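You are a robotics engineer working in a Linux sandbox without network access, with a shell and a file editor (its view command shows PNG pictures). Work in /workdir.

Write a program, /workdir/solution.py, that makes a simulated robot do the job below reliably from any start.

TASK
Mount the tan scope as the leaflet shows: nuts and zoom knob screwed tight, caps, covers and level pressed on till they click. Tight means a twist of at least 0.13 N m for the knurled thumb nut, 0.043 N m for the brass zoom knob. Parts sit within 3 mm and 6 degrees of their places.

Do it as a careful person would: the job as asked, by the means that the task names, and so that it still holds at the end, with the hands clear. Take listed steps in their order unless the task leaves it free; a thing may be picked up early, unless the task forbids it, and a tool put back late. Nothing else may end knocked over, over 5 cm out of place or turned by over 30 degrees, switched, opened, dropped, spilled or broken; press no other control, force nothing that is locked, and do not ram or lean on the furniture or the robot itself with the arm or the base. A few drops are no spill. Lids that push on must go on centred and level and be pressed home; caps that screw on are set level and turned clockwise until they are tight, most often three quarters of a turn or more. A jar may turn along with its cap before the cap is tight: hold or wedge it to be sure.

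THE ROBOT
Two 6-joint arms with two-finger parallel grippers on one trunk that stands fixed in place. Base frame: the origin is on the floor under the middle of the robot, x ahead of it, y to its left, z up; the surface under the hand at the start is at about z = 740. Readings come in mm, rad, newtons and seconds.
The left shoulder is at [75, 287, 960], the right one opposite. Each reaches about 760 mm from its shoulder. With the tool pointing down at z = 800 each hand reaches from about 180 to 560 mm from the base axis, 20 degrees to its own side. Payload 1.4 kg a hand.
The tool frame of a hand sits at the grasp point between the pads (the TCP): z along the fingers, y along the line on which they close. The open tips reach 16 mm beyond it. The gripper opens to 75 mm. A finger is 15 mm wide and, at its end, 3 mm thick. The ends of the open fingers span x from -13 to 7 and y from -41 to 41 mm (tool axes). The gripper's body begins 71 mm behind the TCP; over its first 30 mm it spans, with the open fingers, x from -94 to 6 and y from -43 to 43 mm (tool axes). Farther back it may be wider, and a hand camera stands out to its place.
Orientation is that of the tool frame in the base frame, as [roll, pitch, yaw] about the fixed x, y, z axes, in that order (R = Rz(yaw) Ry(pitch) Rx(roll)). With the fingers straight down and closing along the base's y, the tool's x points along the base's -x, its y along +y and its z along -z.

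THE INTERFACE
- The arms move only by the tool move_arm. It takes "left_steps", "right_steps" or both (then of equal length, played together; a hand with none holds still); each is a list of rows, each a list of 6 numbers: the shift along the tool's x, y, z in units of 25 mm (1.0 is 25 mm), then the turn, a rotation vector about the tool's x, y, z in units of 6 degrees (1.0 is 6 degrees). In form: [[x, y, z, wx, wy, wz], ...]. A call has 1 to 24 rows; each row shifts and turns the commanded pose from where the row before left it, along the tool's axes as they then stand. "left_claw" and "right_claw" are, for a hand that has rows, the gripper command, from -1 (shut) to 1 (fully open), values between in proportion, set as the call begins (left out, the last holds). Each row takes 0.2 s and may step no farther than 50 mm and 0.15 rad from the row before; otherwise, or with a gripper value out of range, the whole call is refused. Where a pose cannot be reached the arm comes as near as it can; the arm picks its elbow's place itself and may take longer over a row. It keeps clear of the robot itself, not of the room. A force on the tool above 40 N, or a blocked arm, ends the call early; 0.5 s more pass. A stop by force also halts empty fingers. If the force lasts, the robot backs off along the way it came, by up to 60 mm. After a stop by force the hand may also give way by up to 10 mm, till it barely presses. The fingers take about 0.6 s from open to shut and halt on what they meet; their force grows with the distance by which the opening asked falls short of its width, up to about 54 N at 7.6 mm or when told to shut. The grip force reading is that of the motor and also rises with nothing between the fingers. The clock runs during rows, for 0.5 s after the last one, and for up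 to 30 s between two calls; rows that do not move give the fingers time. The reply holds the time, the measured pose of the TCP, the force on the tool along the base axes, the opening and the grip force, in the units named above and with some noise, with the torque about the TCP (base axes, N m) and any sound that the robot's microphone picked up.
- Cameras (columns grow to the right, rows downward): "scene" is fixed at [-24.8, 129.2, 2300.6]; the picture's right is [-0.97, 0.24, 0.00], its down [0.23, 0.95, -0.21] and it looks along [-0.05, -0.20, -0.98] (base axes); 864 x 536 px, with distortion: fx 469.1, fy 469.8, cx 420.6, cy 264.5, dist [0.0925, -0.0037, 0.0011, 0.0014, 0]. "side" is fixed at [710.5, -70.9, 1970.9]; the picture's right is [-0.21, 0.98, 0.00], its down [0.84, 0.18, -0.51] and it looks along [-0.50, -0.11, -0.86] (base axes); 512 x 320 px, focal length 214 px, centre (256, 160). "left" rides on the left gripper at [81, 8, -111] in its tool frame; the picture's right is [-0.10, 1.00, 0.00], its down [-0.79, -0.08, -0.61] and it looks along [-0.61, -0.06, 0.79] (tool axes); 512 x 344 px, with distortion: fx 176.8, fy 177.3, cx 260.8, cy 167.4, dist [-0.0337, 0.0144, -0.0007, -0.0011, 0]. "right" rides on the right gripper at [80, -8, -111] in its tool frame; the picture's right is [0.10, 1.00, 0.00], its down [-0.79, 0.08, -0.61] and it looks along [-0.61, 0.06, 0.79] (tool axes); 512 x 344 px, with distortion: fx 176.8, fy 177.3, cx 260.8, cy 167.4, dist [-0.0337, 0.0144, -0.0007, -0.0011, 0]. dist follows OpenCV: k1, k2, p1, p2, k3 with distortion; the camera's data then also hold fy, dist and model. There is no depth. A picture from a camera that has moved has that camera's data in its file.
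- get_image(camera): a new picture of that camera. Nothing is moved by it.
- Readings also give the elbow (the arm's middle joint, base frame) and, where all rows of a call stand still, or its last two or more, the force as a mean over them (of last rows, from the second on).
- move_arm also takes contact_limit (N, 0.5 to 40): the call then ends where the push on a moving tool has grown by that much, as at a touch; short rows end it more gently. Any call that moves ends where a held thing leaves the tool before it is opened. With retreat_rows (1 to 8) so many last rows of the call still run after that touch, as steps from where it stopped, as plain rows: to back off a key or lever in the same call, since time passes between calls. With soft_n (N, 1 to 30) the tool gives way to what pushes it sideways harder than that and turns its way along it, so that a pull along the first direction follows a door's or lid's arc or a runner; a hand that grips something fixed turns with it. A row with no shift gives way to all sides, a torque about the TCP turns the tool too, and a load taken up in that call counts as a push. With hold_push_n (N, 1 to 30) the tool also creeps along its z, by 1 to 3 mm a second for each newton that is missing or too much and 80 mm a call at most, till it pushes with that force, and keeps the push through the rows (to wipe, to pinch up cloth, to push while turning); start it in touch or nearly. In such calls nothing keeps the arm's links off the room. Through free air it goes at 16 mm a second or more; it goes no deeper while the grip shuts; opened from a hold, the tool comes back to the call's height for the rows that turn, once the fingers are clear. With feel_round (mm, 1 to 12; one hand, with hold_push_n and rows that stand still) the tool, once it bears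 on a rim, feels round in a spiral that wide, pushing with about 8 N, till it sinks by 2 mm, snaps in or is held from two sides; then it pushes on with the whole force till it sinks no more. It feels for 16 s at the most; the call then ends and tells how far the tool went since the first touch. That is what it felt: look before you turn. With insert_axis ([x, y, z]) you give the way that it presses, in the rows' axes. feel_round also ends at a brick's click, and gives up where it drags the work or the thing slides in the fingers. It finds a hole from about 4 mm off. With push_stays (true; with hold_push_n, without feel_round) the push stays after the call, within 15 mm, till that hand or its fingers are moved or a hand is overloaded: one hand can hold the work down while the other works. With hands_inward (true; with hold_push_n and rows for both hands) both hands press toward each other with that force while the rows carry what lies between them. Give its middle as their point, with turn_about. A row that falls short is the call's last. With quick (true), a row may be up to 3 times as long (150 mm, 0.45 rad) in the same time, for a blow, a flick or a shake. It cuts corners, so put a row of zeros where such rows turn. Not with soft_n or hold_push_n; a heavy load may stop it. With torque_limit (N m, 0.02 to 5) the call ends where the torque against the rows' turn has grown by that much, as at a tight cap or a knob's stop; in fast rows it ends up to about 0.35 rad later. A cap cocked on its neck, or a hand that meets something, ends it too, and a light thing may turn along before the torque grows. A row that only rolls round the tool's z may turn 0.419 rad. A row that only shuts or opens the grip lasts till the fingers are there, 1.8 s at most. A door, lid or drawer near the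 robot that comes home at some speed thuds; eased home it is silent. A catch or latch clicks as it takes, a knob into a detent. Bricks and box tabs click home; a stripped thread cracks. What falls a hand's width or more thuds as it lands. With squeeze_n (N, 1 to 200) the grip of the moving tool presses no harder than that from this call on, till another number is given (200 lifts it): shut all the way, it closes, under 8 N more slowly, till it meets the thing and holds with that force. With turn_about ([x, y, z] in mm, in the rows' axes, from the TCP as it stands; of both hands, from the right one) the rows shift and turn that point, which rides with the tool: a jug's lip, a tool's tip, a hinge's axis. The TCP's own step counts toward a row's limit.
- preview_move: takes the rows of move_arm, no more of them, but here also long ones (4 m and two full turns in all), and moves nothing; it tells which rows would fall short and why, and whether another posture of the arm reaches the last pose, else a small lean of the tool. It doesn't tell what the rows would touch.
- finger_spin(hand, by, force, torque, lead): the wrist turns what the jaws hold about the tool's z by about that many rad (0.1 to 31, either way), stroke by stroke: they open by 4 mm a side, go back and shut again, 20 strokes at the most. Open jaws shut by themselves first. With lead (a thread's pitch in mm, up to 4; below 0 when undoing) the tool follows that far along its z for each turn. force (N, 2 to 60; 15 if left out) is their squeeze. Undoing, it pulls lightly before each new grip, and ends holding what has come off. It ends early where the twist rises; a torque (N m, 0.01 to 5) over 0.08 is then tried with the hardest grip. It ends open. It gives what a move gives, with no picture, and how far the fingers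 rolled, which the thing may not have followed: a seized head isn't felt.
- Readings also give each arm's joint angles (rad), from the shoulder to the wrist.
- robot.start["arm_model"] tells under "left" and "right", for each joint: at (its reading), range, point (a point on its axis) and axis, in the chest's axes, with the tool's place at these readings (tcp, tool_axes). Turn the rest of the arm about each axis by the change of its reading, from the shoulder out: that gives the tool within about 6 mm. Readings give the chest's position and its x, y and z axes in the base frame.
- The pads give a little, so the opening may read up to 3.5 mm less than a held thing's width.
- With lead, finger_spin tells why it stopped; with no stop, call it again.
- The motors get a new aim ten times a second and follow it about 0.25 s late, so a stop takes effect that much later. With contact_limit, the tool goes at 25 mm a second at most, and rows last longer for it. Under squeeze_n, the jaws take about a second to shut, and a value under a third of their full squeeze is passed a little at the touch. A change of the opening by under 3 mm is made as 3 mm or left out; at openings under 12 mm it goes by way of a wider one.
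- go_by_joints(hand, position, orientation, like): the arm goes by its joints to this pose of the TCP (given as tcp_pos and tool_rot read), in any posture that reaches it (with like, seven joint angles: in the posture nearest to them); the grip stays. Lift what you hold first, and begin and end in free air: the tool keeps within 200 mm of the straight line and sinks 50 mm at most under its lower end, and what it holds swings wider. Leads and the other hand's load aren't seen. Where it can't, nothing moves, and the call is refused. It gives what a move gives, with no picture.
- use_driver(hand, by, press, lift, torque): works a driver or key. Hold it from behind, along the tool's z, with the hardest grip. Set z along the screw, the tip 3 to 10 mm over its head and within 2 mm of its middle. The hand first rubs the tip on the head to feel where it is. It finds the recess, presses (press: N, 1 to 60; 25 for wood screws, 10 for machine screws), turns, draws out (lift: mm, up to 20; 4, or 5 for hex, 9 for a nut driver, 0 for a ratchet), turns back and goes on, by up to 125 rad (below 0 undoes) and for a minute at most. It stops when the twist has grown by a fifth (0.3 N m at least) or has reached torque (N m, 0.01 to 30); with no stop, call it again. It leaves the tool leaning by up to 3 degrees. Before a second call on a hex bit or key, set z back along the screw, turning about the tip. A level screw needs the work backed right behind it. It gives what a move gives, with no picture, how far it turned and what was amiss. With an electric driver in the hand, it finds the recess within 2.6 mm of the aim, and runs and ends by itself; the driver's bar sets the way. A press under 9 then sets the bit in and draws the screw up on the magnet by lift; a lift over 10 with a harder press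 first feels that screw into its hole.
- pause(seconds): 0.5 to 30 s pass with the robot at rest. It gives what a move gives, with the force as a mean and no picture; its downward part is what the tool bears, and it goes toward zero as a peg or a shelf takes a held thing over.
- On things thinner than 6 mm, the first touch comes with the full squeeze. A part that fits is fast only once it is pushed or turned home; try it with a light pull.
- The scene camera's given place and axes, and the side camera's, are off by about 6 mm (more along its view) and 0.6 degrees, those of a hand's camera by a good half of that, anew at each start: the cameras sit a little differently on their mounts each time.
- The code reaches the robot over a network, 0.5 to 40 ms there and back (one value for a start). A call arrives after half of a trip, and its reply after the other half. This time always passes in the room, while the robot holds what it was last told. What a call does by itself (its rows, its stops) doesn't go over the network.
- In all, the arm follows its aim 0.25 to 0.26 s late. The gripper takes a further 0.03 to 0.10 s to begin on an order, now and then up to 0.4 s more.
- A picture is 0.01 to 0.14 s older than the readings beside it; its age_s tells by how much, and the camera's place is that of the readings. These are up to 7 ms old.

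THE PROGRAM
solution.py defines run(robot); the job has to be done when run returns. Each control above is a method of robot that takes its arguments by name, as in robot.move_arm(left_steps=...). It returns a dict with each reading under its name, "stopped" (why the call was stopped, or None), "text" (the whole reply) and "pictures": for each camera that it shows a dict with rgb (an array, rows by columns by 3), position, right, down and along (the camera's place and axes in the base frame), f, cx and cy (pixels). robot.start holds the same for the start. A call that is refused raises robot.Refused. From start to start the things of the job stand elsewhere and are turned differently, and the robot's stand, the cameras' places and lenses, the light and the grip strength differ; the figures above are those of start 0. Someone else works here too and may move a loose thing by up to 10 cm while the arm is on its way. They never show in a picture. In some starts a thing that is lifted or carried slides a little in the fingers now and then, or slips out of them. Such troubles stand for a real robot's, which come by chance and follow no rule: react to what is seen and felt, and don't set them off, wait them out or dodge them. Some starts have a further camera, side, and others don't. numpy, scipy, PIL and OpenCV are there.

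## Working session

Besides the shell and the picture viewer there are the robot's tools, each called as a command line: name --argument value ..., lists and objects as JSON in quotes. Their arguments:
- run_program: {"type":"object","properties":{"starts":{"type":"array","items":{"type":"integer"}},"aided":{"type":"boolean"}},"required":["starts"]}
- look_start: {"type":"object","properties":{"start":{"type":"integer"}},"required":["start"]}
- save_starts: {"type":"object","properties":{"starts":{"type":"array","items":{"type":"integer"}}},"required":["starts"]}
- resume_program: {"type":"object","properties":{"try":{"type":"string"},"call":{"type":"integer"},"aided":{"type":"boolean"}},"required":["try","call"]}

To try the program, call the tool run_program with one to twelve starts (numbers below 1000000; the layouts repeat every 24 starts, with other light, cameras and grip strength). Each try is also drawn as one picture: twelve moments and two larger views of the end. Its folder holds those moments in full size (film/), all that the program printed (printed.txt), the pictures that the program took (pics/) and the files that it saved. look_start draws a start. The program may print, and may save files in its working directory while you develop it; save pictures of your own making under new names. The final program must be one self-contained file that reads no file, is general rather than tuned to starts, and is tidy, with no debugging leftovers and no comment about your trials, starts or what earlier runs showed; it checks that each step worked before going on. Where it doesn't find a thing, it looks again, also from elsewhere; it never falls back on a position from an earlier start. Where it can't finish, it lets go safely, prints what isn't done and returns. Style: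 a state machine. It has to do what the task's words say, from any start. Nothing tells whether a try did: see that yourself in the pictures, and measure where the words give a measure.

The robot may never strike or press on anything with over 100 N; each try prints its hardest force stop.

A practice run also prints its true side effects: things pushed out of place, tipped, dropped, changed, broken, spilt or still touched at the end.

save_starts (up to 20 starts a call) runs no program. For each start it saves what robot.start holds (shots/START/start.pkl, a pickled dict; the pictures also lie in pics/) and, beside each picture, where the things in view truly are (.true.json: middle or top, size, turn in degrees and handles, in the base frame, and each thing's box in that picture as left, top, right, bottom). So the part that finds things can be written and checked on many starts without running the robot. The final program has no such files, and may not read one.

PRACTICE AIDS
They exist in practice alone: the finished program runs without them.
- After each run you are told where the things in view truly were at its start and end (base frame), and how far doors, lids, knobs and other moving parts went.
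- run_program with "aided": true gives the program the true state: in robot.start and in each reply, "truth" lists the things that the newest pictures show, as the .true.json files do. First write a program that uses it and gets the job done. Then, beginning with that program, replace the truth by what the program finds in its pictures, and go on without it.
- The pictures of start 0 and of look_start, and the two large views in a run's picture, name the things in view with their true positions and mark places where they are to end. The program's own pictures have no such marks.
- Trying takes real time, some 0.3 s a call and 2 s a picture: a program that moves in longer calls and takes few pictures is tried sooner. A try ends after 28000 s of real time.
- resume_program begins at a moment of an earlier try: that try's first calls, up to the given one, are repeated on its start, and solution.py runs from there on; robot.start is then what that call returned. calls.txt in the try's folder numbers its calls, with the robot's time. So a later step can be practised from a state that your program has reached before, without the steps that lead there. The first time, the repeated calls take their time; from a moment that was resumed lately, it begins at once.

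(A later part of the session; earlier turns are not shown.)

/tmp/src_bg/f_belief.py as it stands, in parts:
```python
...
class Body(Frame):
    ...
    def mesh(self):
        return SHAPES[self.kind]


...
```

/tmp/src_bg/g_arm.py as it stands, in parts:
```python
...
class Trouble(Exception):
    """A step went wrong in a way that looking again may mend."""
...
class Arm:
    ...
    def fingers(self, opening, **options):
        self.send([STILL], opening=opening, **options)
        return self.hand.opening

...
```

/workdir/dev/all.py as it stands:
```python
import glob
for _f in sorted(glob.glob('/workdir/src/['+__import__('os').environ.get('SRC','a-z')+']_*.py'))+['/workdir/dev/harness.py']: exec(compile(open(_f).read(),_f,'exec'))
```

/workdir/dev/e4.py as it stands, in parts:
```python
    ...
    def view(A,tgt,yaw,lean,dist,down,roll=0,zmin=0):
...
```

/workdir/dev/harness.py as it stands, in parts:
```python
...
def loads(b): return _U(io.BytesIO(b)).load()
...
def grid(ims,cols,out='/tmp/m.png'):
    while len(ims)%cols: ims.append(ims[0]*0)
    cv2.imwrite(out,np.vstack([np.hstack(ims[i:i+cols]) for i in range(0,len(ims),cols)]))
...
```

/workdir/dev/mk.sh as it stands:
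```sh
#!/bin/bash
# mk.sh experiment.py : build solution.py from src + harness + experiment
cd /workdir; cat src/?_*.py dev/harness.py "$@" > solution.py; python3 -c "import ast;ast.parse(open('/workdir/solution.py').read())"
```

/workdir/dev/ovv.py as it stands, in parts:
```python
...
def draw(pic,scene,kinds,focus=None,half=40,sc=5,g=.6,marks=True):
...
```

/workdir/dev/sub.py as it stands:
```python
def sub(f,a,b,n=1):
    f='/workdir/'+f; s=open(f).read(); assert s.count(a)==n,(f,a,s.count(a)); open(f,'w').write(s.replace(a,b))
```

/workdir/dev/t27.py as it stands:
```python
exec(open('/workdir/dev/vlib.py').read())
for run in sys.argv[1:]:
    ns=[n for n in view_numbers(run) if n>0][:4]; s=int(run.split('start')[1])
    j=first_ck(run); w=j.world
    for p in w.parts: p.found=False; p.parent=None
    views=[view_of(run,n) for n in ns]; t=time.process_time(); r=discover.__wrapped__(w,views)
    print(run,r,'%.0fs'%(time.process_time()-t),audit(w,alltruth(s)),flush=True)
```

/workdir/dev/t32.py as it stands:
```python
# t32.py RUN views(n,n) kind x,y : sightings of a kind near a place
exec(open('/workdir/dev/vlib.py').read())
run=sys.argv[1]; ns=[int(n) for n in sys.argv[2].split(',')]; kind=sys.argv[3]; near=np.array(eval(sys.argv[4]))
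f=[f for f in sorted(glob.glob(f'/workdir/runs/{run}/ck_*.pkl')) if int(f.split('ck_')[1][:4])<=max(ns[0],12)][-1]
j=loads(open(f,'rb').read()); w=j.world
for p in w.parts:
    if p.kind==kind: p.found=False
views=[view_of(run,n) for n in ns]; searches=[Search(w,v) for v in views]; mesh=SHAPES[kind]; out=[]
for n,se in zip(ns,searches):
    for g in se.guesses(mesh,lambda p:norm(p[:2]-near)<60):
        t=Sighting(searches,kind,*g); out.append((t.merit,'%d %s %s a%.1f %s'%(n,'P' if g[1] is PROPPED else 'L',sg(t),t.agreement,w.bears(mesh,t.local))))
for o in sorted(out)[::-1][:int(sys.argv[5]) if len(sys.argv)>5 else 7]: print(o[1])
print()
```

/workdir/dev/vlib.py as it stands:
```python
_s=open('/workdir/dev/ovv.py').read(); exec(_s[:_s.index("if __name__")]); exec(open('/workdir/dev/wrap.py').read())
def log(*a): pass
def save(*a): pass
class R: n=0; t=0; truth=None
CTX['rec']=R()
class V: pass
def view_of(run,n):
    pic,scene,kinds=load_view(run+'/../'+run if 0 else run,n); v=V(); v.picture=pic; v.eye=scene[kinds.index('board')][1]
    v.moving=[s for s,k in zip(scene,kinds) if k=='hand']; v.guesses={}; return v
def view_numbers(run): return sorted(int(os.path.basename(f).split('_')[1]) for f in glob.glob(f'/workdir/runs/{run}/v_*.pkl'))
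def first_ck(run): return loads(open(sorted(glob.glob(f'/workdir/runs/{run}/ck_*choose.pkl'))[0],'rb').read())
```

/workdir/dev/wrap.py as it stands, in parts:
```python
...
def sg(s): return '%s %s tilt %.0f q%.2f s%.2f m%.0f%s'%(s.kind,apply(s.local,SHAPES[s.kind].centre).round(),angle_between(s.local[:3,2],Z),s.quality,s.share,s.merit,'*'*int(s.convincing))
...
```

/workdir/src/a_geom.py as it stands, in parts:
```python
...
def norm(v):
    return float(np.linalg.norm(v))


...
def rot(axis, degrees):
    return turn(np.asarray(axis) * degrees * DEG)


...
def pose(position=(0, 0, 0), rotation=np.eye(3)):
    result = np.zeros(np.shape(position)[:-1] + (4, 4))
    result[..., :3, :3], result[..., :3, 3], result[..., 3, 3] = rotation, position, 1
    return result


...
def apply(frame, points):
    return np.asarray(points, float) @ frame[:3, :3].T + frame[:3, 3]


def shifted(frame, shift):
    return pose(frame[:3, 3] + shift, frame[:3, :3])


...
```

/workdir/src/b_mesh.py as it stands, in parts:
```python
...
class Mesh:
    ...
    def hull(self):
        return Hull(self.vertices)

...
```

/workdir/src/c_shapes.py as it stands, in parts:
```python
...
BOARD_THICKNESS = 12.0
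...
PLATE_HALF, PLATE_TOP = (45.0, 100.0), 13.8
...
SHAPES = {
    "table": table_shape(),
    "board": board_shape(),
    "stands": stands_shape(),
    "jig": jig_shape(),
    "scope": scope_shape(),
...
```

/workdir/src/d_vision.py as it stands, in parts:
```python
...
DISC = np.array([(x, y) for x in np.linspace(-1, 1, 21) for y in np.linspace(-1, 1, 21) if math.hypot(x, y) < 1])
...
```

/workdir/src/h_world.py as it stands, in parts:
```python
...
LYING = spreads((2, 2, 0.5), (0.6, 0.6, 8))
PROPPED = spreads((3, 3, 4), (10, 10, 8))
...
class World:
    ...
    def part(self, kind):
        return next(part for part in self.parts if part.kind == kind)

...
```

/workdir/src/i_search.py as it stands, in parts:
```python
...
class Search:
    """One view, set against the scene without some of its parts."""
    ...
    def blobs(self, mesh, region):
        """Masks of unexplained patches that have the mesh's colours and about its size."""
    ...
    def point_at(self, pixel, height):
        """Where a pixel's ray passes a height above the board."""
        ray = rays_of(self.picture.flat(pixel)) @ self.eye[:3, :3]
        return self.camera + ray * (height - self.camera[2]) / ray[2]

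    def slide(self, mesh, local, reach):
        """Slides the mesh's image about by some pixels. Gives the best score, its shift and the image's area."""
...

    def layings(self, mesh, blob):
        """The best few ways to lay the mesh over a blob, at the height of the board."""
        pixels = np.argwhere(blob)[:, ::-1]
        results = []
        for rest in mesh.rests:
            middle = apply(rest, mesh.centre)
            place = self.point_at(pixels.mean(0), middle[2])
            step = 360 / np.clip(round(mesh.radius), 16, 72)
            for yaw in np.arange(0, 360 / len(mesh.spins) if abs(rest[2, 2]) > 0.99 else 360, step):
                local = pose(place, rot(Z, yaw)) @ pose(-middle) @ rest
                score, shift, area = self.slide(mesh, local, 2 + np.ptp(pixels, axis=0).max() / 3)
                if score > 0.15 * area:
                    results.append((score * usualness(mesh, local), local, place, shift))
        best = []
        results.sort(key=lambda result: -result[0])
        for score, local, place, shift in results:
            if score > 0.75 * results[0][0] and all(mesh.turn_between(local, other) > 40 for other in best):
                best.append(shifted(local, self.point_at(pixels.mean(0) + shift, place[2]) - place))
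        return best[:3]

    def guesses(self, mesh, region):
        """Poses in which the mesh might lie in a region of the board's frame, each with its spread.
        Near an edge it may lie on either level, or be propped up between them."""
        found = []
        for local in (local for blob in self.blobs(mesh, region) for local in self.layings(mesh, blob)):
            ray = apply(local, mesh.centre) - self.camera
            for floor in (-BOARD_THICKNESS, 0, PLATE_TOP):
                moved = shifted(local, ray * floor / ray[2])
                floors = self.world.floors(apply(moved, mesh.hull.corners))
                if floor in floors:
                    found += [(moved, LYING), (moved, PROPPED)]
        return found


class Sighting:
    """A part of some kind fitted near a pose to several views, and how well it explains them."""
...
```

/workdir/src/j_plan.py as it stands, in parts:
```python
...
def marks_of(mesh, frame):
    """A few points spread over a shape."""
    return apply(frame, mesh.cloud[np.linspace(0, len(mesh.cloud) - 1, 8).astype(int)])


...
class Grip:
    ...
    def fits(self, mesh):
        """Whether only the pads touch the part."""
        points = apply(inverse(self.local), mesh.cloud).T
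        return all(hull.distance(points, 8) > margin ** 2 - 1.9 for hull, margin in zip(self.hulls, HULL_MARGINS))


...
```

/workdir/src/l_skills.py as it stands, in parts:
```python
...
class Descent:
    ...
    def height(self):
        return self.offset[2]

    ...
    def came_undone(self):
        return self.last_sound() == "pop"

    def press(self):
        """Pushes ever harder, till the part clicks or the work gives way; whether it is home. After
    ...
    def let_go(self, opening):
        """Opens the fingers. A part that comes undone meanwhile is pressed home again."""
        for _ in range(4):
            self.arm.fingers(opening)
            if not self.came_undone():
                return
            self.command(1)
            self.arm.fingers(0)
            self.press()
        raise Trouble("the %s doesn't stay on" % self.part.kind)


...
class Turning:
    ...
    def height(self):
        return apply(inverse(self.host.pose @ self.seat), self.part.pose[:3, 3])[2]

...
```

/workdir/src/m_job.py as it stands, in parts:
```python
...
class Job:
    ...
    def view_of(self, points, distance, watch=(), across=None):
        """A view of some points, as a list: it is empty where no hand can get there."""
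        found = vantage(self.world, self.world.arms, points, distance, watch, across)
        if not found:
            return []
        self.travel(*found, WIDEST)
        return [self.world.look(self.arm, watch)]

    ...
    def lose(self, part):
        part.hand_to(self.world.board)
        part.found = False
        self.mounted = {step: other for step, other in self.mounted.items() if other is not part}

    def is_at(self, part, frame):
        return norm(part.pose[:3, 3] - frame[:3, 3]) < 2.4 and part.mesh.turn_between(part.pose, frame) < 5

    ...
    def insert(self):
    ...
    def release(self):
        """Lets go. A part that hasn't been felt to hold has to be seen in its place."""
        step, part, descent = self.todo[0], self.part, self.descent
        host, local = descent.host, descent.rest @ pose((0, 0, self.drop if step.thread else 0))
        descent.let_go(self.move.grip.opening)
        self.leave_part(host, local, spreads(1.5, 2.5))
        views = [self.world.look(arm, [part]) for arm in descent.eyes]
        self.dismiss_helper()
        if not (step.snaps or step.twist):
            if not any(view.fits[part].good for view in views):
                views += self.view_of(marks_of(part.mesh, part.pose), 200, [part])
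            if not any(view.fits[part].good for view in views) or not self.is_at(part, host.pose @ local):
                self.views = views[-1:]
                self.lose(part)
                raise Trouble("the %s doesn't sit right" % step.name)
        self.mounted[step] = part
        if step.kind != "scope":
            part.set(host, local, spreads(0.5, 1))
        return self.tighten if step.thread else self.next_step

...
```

```bash
cd /workdir; cat > /tmp/ed.py <<'EOF'
import sys; sys.path.insert(0,'/workdir/dev')
from sub import sub
sub('src/l_skills.py','''            self.arm.fingers(0)
            self.press()
        raise''','''            self.arm.fingers(0)
            if not self.press():
                break
        raise''')
sub('src/m_job.py','''        if not (step.snaps or step.twist):
            if not any(view.fits[part].good for view in views):
                views += self.view_of(marks_of(part.mesh, part.pose), 200, [part])
            if not any(view.fits[part].good for view in views) or not self.is_at(part, host.pose @ local):
                self.views = views[-1:]
                self.lose(part)
                raise Trouble("the %s doesn't sit right" % step.name)
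''','''        if step.snaps or step.twist:
            in_place = not descent.came_undone()
        else:
            if not any(view.fits[part].good for view in views):
                views += self.view_of(marks_of(part.mesh, part.pose), 200, [part])
            in_place = any(view.fits[part].good for view in views) and self.is_at(part, host.pose @ local)
        if not in_place:
            self.views = views[-1:]
            self.lose(part)
            raise Trouble("the %s doesn't sit right" % step.name)
''')
EOF
python3 /tmp/ed.py; export OMP_NUM_THREADS=1; (python3 dev/t27.py $(cd runs; ls -d 027_start*) > /tmp/a27.txt 2>&1 &) ; python3 dev/t27.py $(cd runs; ls -d 026_start*) 2>&1 | cut -c1-200; sleep 5; cut -c1-200 /tmp/a27.txt
```

```text
026_start0 True 49s 
026_start1 True 33s 
026_start10 True 40s 
026_start11 True 34s 
026_start2 False 34s miss level[  10 -400]
026_start3 True 38s 
026_start4 True 41s 
026_start5 True 38s 
026_start6 True 32s 
026_start7 True 30s 
026_start8 True 38s 
026_start9 True 22s 
027_start12 True 33s 
027_start13 True 29s 
027_start14 True 33s BAD nut at [  76. -437.   10.] d14 tilt 90/90; miss nut[173  71]
027_start15 True 38s 
027_start16 True 44s 
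027_start17 True 42s 
027_start18 True 40s 
027_start19 False 34s miss nut[ 221 -213]
027_start20 False 36s BAD large cap at [-73. 462.  -2.] d11 tilt 0/90; miss nut[ 153 -216]
027_start21 True 36s BAD level at [-124. -223.   10.] d4 tilt 35/0
027_start22 True 49s 
```

```bash
cd /workdir; tail -1 /tmp/a27.txt; for s in 14 19 20 21; do grep -m2 discover runs/027_start$s/log.txt | cut -c1-200; done; export OMP_NUM_THREADS=1; python3 dev/t32.py 027_start20 2,4,7,9 "large cap" -73,462 6
```

```text
027_start22 True 49s 
  discover 4 True [] 35.9s | BAD nut at [  76. -437.   10.] d14 tilt 90/90; miss nut[173  71]
  discover 2 True [] 1.8s | ['bel [-169.8 -305.1    3.3] true [-168 -304    4] y-154 t107']
  discover 4 False ['nut'] 34.8s | miss nut[ 221 -213]
  discover 3 True [] 1.4s | ['']
  discover 4 False ['nut'] 26.0s | BAD large cap at [-73. 462.  -2.] d11 tilt 0/90; miss nut[ 153 -216]
  discover 3 True [] 3.0s | ['']
  discover 4 True [] 25.2s | BAD level at [-124. -223.   10.] d4 tilt 35/0
  discover 3 True [] 1.0s | ['bel [ -64.5 -385.5   10.5] true [ -64 -384   10] y67 t90']
2 L large cap [-73. 462.  -2.] tilt 0 q0.90 s0.75 m784* a0.0 True
2 L large cap [-75. 456.   5.] tilt 90 q0.92 s0.71 m686* a0.0 True
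2 P large cap [-73. 462.  -1.] tilt 8 q0.90 s0.80 m636* a0.0 True
2 P large cap [-75. 456.   5.] tilt 90 q0.91 s0.72 m627* a0.0 True
2 L large cap [-73. 462.  -2.] tilt 180 q0.91 s0.62 m607* a0.0 True
2 P large cap [-73. 462.  -1.] tilt 169 q0.92 s0.69 m586* a0.0 True
```

```bash
cd /workdir; export OMP_NUM_THREADS=1; (timeout 560 python3 dev/fake.py 20 "drop:small cover" > /tmp/f20.txt 2>&1 &); timeout 560 python3 dev/fake.py 13 drop:scope > /tmp/f13.txt 2>&1; sleep 20; for s in 13 20; do tail -3 /tmp/f$s.txt | cut -c1-200; grep -E "TROUBLE|CRASH|END" /tmp/fake_start$s/log.txt | cut -c1-200 | tail -8; done
```

```text
/workdir/dev/fake.py:21: RuntimeWarning: invalid value encountered in sin
  im=im*np.where(mat==MATERIAL['hole'],1+.9*nor[:,2]**2+.8*np.sin(dep*1.3),1)[:,None]
Trouble: the left arm was stopped on its way
TROUBLE carry the left arm was stopped on its way
END [] t 1122 calls 886 cpu 204
Trouble: the large cap is held the wrong way round
Trouble: the large cap is held the wrong way round
Trouble: the left arm was stopped on its way
TROUBLE insert the large cap is held the wrong way round
TROUBLE set_aside the large cap is held the wrong way round
TROUBLE carry the left arm was stopped on its way
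END [] t 1182 calls 966 cpu 168
```

```bash
cd /workdir; grep -n -E "large cap" /tmp/fake_start20/log.txt | grep -vE "cmd|held [-\[]" | cut -c1-170 | sed -n 1,40p
```

```text
13:  discover 4 True [] 24.8s | BAD large cap at [-71. 460.  -2.] d9 tilt 0/90
36:   look 24 right [-0.4 0.3 0.1|0.0 -0.1 -0.1] jig:0.86/210 board:0.98/47 plain strap:0.70/9 large cap:0.54/10 small cap:0.79/14 small cover:0.82/29 scope:0.87/151 hand
55:   look 42 right [0.0 0.1 0.0|-0.0 0.0 -0.0] jig:0.88/186 board:0.97/48 large cap:0.48/10 small cap:0.79/14 small cover:0.81/28 scope:0.88/126 hand:0.94/71 jig [-0.0 0
60:   look 46 right [0.0 0.0 0.0|-0.0 0.0 0.0] jig:0.88/184 board:0.98/48 scope:0.87/176 large cap:0.49/10 small cap:0.79/14 small cover:0.80/29 hand:0.94/71 jig [-0.0 0.
274:   look 190 right [0.1 0.1 0.2|-0.0 0.0 0.0] jig:0.93/192 board:0.98/77 scope:0.93/301 red strap:0.84/120 plain strap:0.79/54 nut:0.91/30 nut:0.89/31 nut:0.90/37 larg
276:   look 192 right [-0.1 -0.0 0.0|0.0 -0.0 0.0] jig:0.92/195 board:0.98/76 scope:0.92/308 red strap:0.84/124 plain strap:0.80/62 nut:0.92/37 nut:0.90/37 nut:0.90/40 la
336:   look 250 right [0.1 -0.0 0.1|0.0 0.0 -0.0] jig:0.93/164 board:0.97/64 scope:0.93/246 red strap:0.84/106 plain strap:0.78/40 nut:0.90/37 nut:0.91/53 nut:0.78/33 lar
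534:   look 403 right [-0.0 0.1 0.0|-0.0 0.0 0.0] jig:0.92/203 board:0.98/73 stands:0.93/7 scope:0.93/202 red strap:0.79/50 plain strap:0.74/20 nut:0.88/27 nut:0.92/39 nu
536:   look 405 right [0.1 -0.0 0.0|0.0 0.0 -0.0] jig:0.92/213 board:0.98/67 stands:0.98/8 scope:0.94/197 red strap:0.78/47 plain strap:0.77/20 nut:0.86/31 nut:0.92/40 la
762:   look 593 right [-0.0 0.1 -0.0|-0.0 -0.0 -0.0] jig:0.85/85 board:0.97/58 scope:0.91/294 red strap:0.84/108 plain strap:0.81/40 nut:0.81/48 nut:0.81/37 nut:0.90/55 n
831:STATE choose large cap call 658 t 859 cpu 116
832:  plan large cap [-71. 462.  -1.] left Seat cost 3.8 (0.6 2.0 1.3) w 33.8 take z,x [ 0.07  0.5  -0.86] [-0.1  -0.86 -0.5 ] leave [ 0.32 -0.38 -0.87] [-0.56  0.66 -0.5
833:STATE approach large cap call 658 t 859 cpu 116
834:   look 660 left [1.0 -0.2 0.6|0.0 -0.2 0.0] board:0.95/82 large cap:0.49/59 small cover:0.83/212 hand:0.97/84 jig [0.0 0.1 -0.0|0.0 -0.0 -0.0] 0.3s
835:    judge large cap [-72. 461.  -1.] tilt 1 q0.94 s0.49 m1083*
836:    judge large cap [-71. 463.  -2.] tilt 0 q0.94 s0.44 m981*
837:    judge large cap [-70. 465.  -1.] tilt 159 q0.91 s0.51 m802*
838:    judge large cap [-71. 463.  -2.] tilt 0 q0.94 s0.44 m977*
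839:    judge large cap [-70. 465.  -1.] tilt 159 q0.92 s0.51 m817*
840:    judge large cap [-73. 454.   5.] tilt 90 q0.95 s0.46 m907*
841:    judge large cap [-73. 453.   5.] tilt 97 q0.95 s0.48 m894*
842:    judge large cap [-75. 435.  17.] tilt 90 q0.70 s0.42 m851*
843:    judge large cap [-75. 437.  15.] tilt 93 q0.75 s0.49 m877*
844:  confirm large cap True True  0.5s
845:STATE grasp large cap call 660 t 864 cpu 117
847:   look 662 left [0.2 0.0 0.0|-0.0 -0.0 0.0] board:0.97/81 large cap:0.44/58 small cover:0.84/265 hand:0.97/84 jig [0.0 0.1 -0.0|0.0 -0.0 -0.0] 0.3s
850:   look 666 left [-0.0 -0.0 -0.1|-0.0 -0.0 -0.0] board:0.97/89 small cover:0.85/167 large cap:0.56/58 jig [0.0 0.1 -0.0|0.0 -0.0 -0.0] 0.2s
852:STATE carry large cap call 666 t 868 cpu 118
853:   look 669 left [0.0 0.0 -0.3|-0.0 -0.0 0.0] jig:0.90/106 board:0.97/32 scope:0.90/140 red strap:0.84/8 plain strap:0.72/58 nut:0.80/46 nut:0.83/9 nut:0.75/44 knob:0
855:STATE assist large cap call 669 t 875 cpu 119
857:STATE insert large cap call 670 t 879 cpu 119
859:   look 672 left [-0.0 0.0 0.1|-0.0 -0.0 -0.0] jig:0.92/106 board:0.99/32 scope:0.90/129 red strap:0.56/11 plain strap:0.70/58 nut:0.86/8 nut:0.79/47 nut:0.76/47 knob
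861:   look 673 right [-0.2 -0.1 -0.2|0.0 -0.0 0.0] jig:0.88/197 board:0.97/42 scope:0.87/171 red strap:0.71/44 plain strap:0.73/17 nut:0.82/34 nut:0.85/24 nut:0.86/32 nu
862:TROUBLE insert the large cap is held the wrong way round
863:STATE recover large cap call 673 t 880 cpu 120
866:STATE set_aside large cap call 676 t 886 cpu 120
867:   look 679 left [0.6 -0.1 0.4|-0.0 -0.1 -0.0] board:0.98/89 small cover:0.85/157 large cap:0.52/77 jig [0.0 0.0 -0.0|-0.0 -0.0 -0.0] 0.2s
870:   look 681 left [0.2 -0.0 0.1|-0.0 -0.0 0.0] board:0.97/89 small cover:0.85/238 large cap:0.52/78 jig [0.0 0.0 -0.0|-0.0 -0.0 -0.0] 0.2s
882:   look 693 left [-0.0 -0.1 0.1|-0.0 -0.0 0.0] board:0.96/86 large cap:0.54/79 small cover:0.84/219 hand:0.97/84 jig [0.0 0.0 -0.0|0.0 -0.0 -0.0] 0.2s
883:    judge large cap [-72. 456.   4.] tilt 162 q0.91 s0.55 m1075*
```

```bash
cd /workdir; grep -n -E "STATE choose large cap" runs/027_start20/log.txt | head -3; n=$(grep -n -m1 "STATE choose large cap" runs/027_start20/log.txt | cut -d: -f1); sed -n "$n,+34p" runs/027_start20/log.txt | grep -vE "^   look|settle" | cut -c1-150; grep -h "confirm.*True" runs/02[67]_start*/log.txt | wc -l;  for r in runs/02[67]_start*; do awk '/judge/ {if (!f) {f=$0}} /confirm/ {if ($0 ~ /True True/) print f; f=""}' $r/log.txt; done | sed -E 's/.*judge ([a-z ]+) \[.* s([0-9.]+) m.*/\1 \2/' | sort | awk '{k=$1 $2; if (NF==2) k=$1; a[k]=a[k]" "$NF} END {for (k in a) print k, substr(a[k],1,110)}'
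```

```text
904:STATE choose large cap call 813 t 1243 cpu 93
1044:STATE choose large cap call 911 t 1356 cpu 115
1062:STATE choose large cap call 917 t 1369 cpu 117
STATE choose large cap call 813 t 1243 cpu 93
  plan large cap [-72. 461.  -1.] left Seat cost 4.0 (0.6 2.1 1.3) w 33.8 take z,x [ 0.13  0.49 -0.86] [-0.25 -0.83 -0.5 ] leave [ 0.31 -0.4  -0.86] [
STATE approach large cap call 813 t 1243 cpu 94
    judge large cap [-72. 462.   0.] tilt 2 q0.75 s0.29 m658*
    judge large cap [-71. 467.  -2.] tilt 0 q0.73 s0.28 m582*
    judge large cap [-73. 464.   0.] tilt 29 q0.76 s0.57 m700*
    judge large cap [-75. 449.  10.] tilt 0 q0.70 s0.34 m787*
    judge large cap [-75. 449.   9.] tilt 18 q0.73 s0.48 m781*
    judge large cap [-75. 454.   5.] tilt 90 q0.77 s0.32 m609*
    judge large cap [-75. 452.   7.] tilt 92 q0.75 s0.34 m584*
    judge large cap [-80. 436.  17.] tilt 90 q0.77 s0.36 m793*
    judge large cap [-80. 437.  17.] tilt 93 q0.77 s0.36 m744*
    judge large cap [-75. 455.   5.] tilt 90 q0.76 s0.35 m629*
    judge large cap [-75. 452.   7.] tilt 87 q0.75 s0.38 m610*
    judge large cap [-81. 436.  17.] tilt 90 q0.77 s0.38 m824*
    judge large cap [-81. 436.  17.] tilt 87 q0.77 s0.39 m766*
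  confirm large cap True True bel [-72.4 461.2  -0.7] true [-73 454   5] y167 t90 0.4s
STATE grasp large cap call 815 t 1248 cpu 94
   fingers 819 0 -> 32.9 56.5
    held [-0.4 -0.2 -4.7|-0.1 -22.1 -0.1] bel [-73.3 458.6  32.8] true [-73 454  34] y167 t90
STATE carry large cap call 821 t 1254 cpu 94
    held [0.4 -0.2 -5.8|-0.2 -24.1 -0.4] bel [ -5.8   2.8 118.9] true [ -7   1 121] y67 t111
STATE assist large cap call 823 t 1258 cpu 95
   vantage ('right', array([ 517., -163.,  895.]), array([-0.05,  0.66, -0.75])) 0.1s
STATE insert large cap call 824 t 1262 cpu 95
    held [0.7 -0.2 -6.5|-0.5 -24.4 -0.4] bel [ -2.2   1.1 110.4] true [ -3   0 112] y65 t114
438
scope  0.40 0.43 0.48 0.52 0.54 0.54 0.54 0.55 0.55 0.56 0.57 0.57 0.60 0.64 0.64 0.66 0.66 0.66 0.68 0.68 0.69 0.70
nut  0.27 0.27 0.28 0.29 0.30 0.32 0.32 0.34 0.34 0.35 0.37 0.37 0.37 0.39 0.39 0.39 0.39 0.39 0.40 0.40 0.40 0.41
plainstrap  0.53 0.64 0.69 0.70 0.71 0.72 0.73 0.74 0.74 0.75 0.77 0.77 0.78 0.78 0.78 0.79 0.81 0.82 0.82 0.84 0.84 0.86
level  0.54 0.57 0.58 0.67 0.68 0.69 0.70 0.70 0.71 0.72 0.72 0.73 0.76 0.77 0.79 0.81 0.82 0.82 0.84 0.84 0.85 0.85
smallcover  0.56 0.61 0.62 0.65 0.66 0.67 0.67 0.68 0.68 0.69 0.71 0.73 0.73 0.75 0.76 0.77 0.78 0.78 0.78 0.78 0.79 0.79
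smallcap  0.54 0.54 0.55 0.55 0.55 0.61 0.63 0.63 0.64 0.64 0.64 0.64 0.66 0.66 0.66 0.67 0.67 0.69 0.69 0.69 0.69 0.70
redstrap  0.41 0.53 0.53 0.53 0.58 0.66 0.66 0.66 0.67 0.68 0.70 0.72 0.72 0.72 0.73 0.73 0.74 0.75 0.76 0.76 0.78 0.79
largecap  0.29 0.41 0.56 0.63 0.65 0.65 0.67 0.68 0.68 0.68 0.69 0.69 0.71 0.71 0.71 0.73 0.73 0.74 0.74 0.74 0.75 0.75
bigcover  0.64 0.65 0.68 0.76 0.78 0.79 0.79 0.80 0.80 0.81 0.81 0.81 0.82 0.82 0.83 0.83 0.83 0.83 0.83 0.84 0.84 0.84
knob  0.40 0.43 0.43 0.47 0.56 0.60 0.63 0.64 0.68 0.68 0.68 0.69 0.71 0.73 0.73 0.75 0.78 0.79 0.80 0.84
```

```bash
cd /workdir; export OMP_NUM_THREADS=1; python3 dev/t32.py 027_start20 815 "large cap" -73,462 8; python3 dev/ovv.py 027_start20 815 "large cap" 60 5 2>&1 | tail -1; tail -12 dev/ovv.py | head -12 | cut -c1-200
```

```text
815 L large cap [-81. 436.  17.] tilt 90 q0.77 s0.35 m796* a1.0 True
815 L large cap [-81. 436.  17.] tilt 90 q0.77 s0.34 m790* a1.0 True
815 P large cap [-75. 448.   9.] tilt 159 q0.77 s0.38 m745* a1.0 False
815 P large cap [-81. 436.  17.] tilt 92 q0.76 s0.36 m742* a1.0 True
815 P large cap [-81. 436.  17.] tilt 91 q0.77 s0.35 m731* a1.0 True
815 P large cap [-72. 464.   0.] tilt 155 q0.80 s0.44 m654* a1.0 True
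815 L large cap [-75. 455.   5.] tilt 90 q0.81 s0.34 m652* a1.0 True
815 L large cap [-75. 449.  10.] tilt 180 q0.71 s0.29 m645* a1.0 False

        c=pic.pixels(flatten(apply(scene[i][1],scene[i][0].centre))).round().astype(int); c=np.clip(c,half,(512-half,344-half)); crop=(c[0]-half,c[1]-half,c[0]+half,c[1]+half)
    im=(255*(pic.rgb[crop[1]:crop[3],crop[0]:crop[2],::-1]/255)**g).astype(np.uint8); im=cv2.resize(im,None,fx=sc,fy=sc,interpolation=cv2.INTER_CUBIC)
    E=Edges(pic,scene,[i for i,k in enumerate(kinds) if k!='table'],3,1.5 if sc>2 else 2.5)
    if len(E.flat) and marks:
        m,c=E.match(np.zeros(len(E.flat)),1.5)
        for p,cc,mm in zip((pic.pixels(E.flat)-crop[:2]+.5)*sc-.5,c,m): cv2.circle(im,(int(round(p[0])),int(round(p[1]))),0 if sc<4 else 1,(0,255,0) if cc>.3 and abs(mm)<.7 else (0,0,255),-1)
    return im[::-1,::-1].copy()
if __name__=='__main__':
    run=sys.argv[1]; ns=[int(x) for x in sys.argv[2].split(',')]; focus=sys.argv[3] if len(sys.argv)>3 and sys.argv[3]!='-' else None
    half=int(sys.argv[4]) if len(sys.argv)>4 else 40; sc=int(sys.argv[5]) if len(sys.argv)>5 else (5 if focus else 2)
    ims=[draw(*load_view(run,n),focus,half,sc) for n in ns]
    grid(ims,min(len(ims),max(1,1300//ims[0].shape[1])))
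```

View /tmp/m.png

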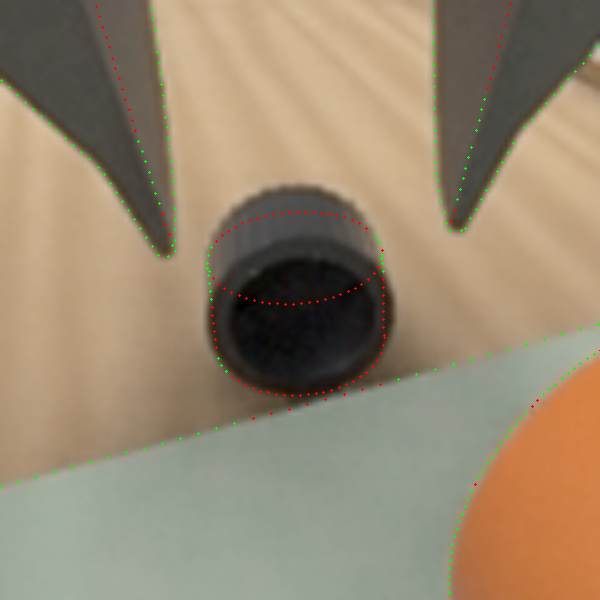

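```bash
cd /workdir; export OMP_NUM_THREADS=1; cat > dev/t34.py <<'EOF'
exec(open('/workdir/dev/vlib.py').read())
run,n,kind='027_start20',815,'large cap'; near=np.array([-73,462])
f=[f for f in sorted(glob.glob(f'/workdir/runs/{run}/ck_*.pkl')) if int(f.split('ck_')[1][:4])<=n][-1]
j=loads(open(f,'rb').read()); w=j.world
w.part(kind).found=False
v=view_of(run,n); se=Search(w,v); mesh=SHAPES[kind]; out=[]
for g in se.guesses(mesh,lambda p:norm(p[:2]-near)<60):
    t=Sighting([se],kind,*g); out.append(t)
out.sort(key=lambda t:-t.merit)
sel=[out[0]]+[t for t in out if abs(apply(t.local,mesh.centre)[2]-5)<1][:2]
ims=[]
for t in sel:
    print(sg(t),t.local[:3,2]); ims.append(draw(v.picture,se.scene+[(mesh,v.eye@t.local)],['table']*len(se.scene)+[kind],kind,35,6))
grid(ims,3)
EOF
python3 dev/t34.py; sed -n 8,30p src/b_mesh.py
```

```text
large cap [-81. 436.  17.] tilt 90 q0.77 s0.35 m796* [ 0.99  0.12 -0.  ]
large cap [-75. 455.   5.] tilt 90 q0.81 s0.34 m652* [ 0.97  0.23 -0.  ]
large cap [-75. 454.   5.] tilt 90 q0.81 s0.32 m643* [ 0.97  0.23 -0.  ]
    "unknown": ((115, 112, 108), 9.0, 9.0, 8),
    "table": ((160, 124, 84), 0.26, 0.05, 9),
    "green": ((127, 142, 119), 0.20, 0.025, 5),
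    "black": ((37, 37, 38), 0.33, 0.05, 6),
    "steel": ((106, 107, 108), 0.42, 0.04, 35),
    "plate": ((89, 91, 94), 0.30, 0.035, 5),
    "tan": ((125, 102, 68), 0.27, 0.04, 7),
    "brass": ((114, 88, 28), 0.32, 0.09, 14),
    "orange": ((132, 60, 23), 0.36, 0.11, 7),
    "red": ((120, 37, 32), 0.30, 0.12, 7),
    "lime": ((165, 185, 72), 0.25, 0.12, 12),
    "wood": ((112, 88, 56), 0.36, 0.05, 7),
    "finger": ((42, 41, 37), 0.42, 0.07, 5),
    "hole": ((18, 17, 17), 0.45, 0.15, 6),
    "label": ((165, 158, 146), 0.30, 0.05, 20),
}
MATERIAL = {name: index for index, name in enumerate(LOOKS)}


class Solid:
    """Triangles with one material each; 'quiet' solids hide things but give no edges."""

    def __init__(self, vertices, faces, materials, quiet=False):
```

View /tmp/m.png

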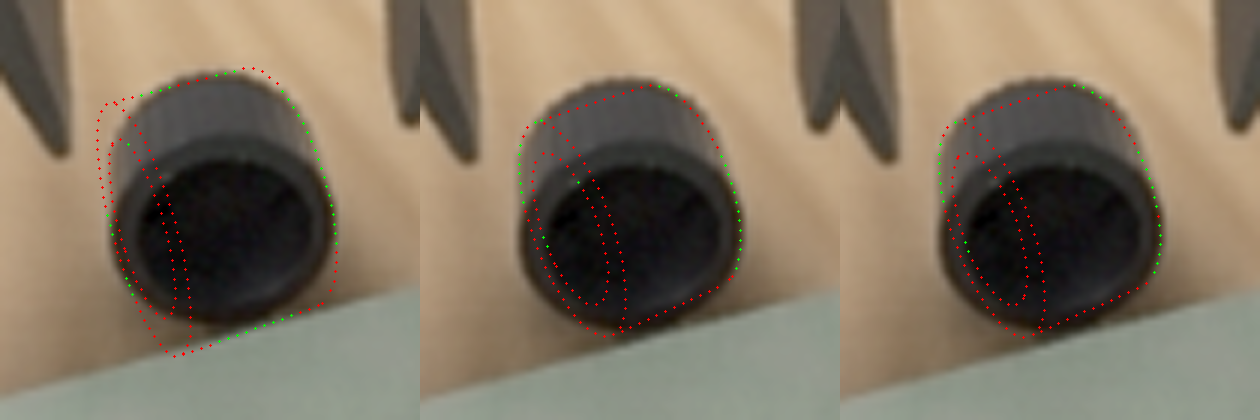

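```bash
cd /workdir; export OMP_NUM_THREADS=1; cat > dev/t35.py <<'EOF'
exec(open('/workdir/dev/vlib.py').read())
run,n,kind='027_start20',815,'large cap'; near=np.array([-73,462])
f=[f for f in sorted(glob.glob(f'/workdir/runs/{run}/ck_*.pkl')) if int(f.split('ck_')[1][:4])<=n][-1]
j=loads(open(f,'rb').read()); w=j.world
w.part(kind).found=False
v=view_of(run,n); self=Search(w,v); mesh=SHAPES[kind]
for blob in self.blobs(mesh,lambda p:norm(p[:2]-near)<60):
    pixels=np.argwhere(blob)[:, ::-1]; print(len(pixels))
    for rest in mesh.rests:
        middle = apply(rest, mesh.centre); place = self.point_at(pixels.mean(0), middle[2]); out=[]
        for yaw in np.arange(0, 360 / len(mesh.spins) if abs(rest[2, 2]) > 0.99 else 360, 18):
            local = pose(place, rot(Z, yaw)) @ pose(-middle) @ rest
            score, shift, area = self.slide(mesh, local, 2 + np.ptp(pixels, axis=0).max() / 3)
            out.append('%d:%d/%d'%(math.degrees(math.atan2(local[1,2],local[0,2])),score,area))
        print(rest[2,2].round(2),' '.join(out))
for a in (90,105,120):
    t=Sighting([self],kind,pose((-74,454,5),rot(Z,a)@rot(Y,90)),LYING); print(sg(t),t.local[:3,2],t.agreement)
EOF
python3 dev/t35.py
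```

```text
1443
1.0 0:1048/1451
-1.0 0:1069/1451
0.0 -45:971/1593 -27:1006/1330 -9:979/1231 8:1093/1526 27:949/1702 45:911/1796 63:996/1806 81:1007/1815 99:953/1806 117:885/1748 135:982/1593 153:1010/1330 171:978/1231 -171:1083/1526 -153:910/1702 -135:826/1796 -117:877/1806 -99:892/1815 -81:860/1806 -63:851/1748
large cap [-74. 455.   5.] tilt 90 q0.93 s0.56 m1081* [ 0.22  0.98 -0.  ] 1.0
large cap [-73. 456.   5.] tilt 90 q0.76 s0.30 m656* [-0.17  0.98 -0.  ] 1.0
large cap [-73. 455.   5.] tilt 90 q0.74 s0.28 m612* [-0.45  0.89 -0.  ] 1.0
```

```bash
cd /workdir; cat > /tmp/ed.py <<'EOF'
import sys; sys.path.insert(0,'/workdir/dev')
from sub import sub
sub('src/i_search.py','''    def layings(self, mesh, blob):
        """The best few ways to lay the mesh over a blob, at the height of the board."""
        pixels = np.argwhere(blob)[:, ::-1]
        results = []
        for rest in mesh.rests:
            middle = apply(rest, mesh.centre)
            place = self.point_at(pixels.mean(0), middle[2])
''','''    def layings(self, mesh, pixels, floor):
        """The best few ways to lay the mesh over a blob's pixels, on a floor of some height."""
        results = []
        for rest in mesh.rests:
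            middle = apply(rest, mesh.centre)
            place = self.point_at(pixels.mean(0), floor + middle[2])
''')
sub('src/i_search.py','''        for local in (local for blob in self.blobs(mesh, region) for local in self.layings(mesh, blob)):
            ray = apply(local, mesh.centre) - self.camera
            for floor in (-BOARD_THICKNESS, 0, PLATE_TOP):
                moved = shifted(local, ray * floor / ray[2])
                floors = self.world.floors(apply(moved, mesh.hull.corners))
                if floor in floors:
                    found += [(moved, LYING), (moved, PROPPED)]
        return found
''','''        for blob, floor in itertools.product(self.blobs(mesh, region), (-BOARD_THICKNESS, 0, PLATE_TOP)):
            pixels = np.argwhere(blob)[:, ::-1]
            around = self.point_at(pixels.mean(0), floor + 10) + mesh.radius * np.c_[DISC, np.zeros(len(DISC))]
            if floor in self.world.floors(around):
                found += [(local, spread) for local in self.layings(mesh, pixels, floor) for spread in (LYING, PROPPED)
                          if floor in self.world.floors(apply(local, mesh.hull.corners))]
        return found
''')
sub('src/i_search.py','''        return best[:3]''','''        return best[:4 if mesh.cup else 3]''')
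EOF
python3 /tmp/ed.py; export OMP_NUM_THREADS=1; python3 dev/t32.py 027_start20 815 "large cap" -73,462 4;  (python3 dev/t27.py $(cd runs; ls -d 027_start*) > /tmp/a27.txt 2>&1 &) ; timeout 570 python3 dev/t27.py $(cd runs; ls -d 026_start*) 2>&1 | cut -c1-200; cut -c1-200 /tmp/a27.txt
```

```text
815 L large cap [-74. 455.   5.] tilt 90 q0.93 s0.56 m1078* a1.0 True
815 L large cap [-74. 455.   5.] tilt 90 q0.93 s0.56 m1078* a1.0 True
815 P large cap [-74. 455.   6.] tilt 92 q0.91 s0.56 m979* a1.0 True
815 P large cap [-74. 455.   6.] tilt 91 q0.91 s0.56 m973* a1.0 True

026_start0 True 68s 
026_start1 True 42s 
026_start10 True 54s 
026_start11 True 44s 
026_start2 False 42s miss level[  10 -400]
026_start3 True 48s 
026_start4 True 49s 
026_start5 True 47s 
026_start6 True 40s 
026_start7 True 40s 
026_start8 True 48s 
026_start9 True 29s 
027_start12 True 41s 
027_start13 True 36s 
027_start14 True 46s BAD nut at [  76. -437.   10.] d14 tilt 90/90; miss nut[173  71]
027_start15 True 54s 
027_start16 True 52s 
027_start17 True 50s 
027_start18 True 50s 
027_start19 False 41s miss nut[ 221 -213]
027_start20 False 44s BAD large cap at [-73. 462.  -2.] d11 tilt 0/90; miss nut[ 153 -216]
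027_start21 True 43s BAD level at [-124. -223.   10.] d4 tilt 35/0
027_start22 True 67s 
```

```bash
cd /workdir; dev/mk.sh dev/wrap.py; cp -r src bak/src_7
```

```text
(no output)
```

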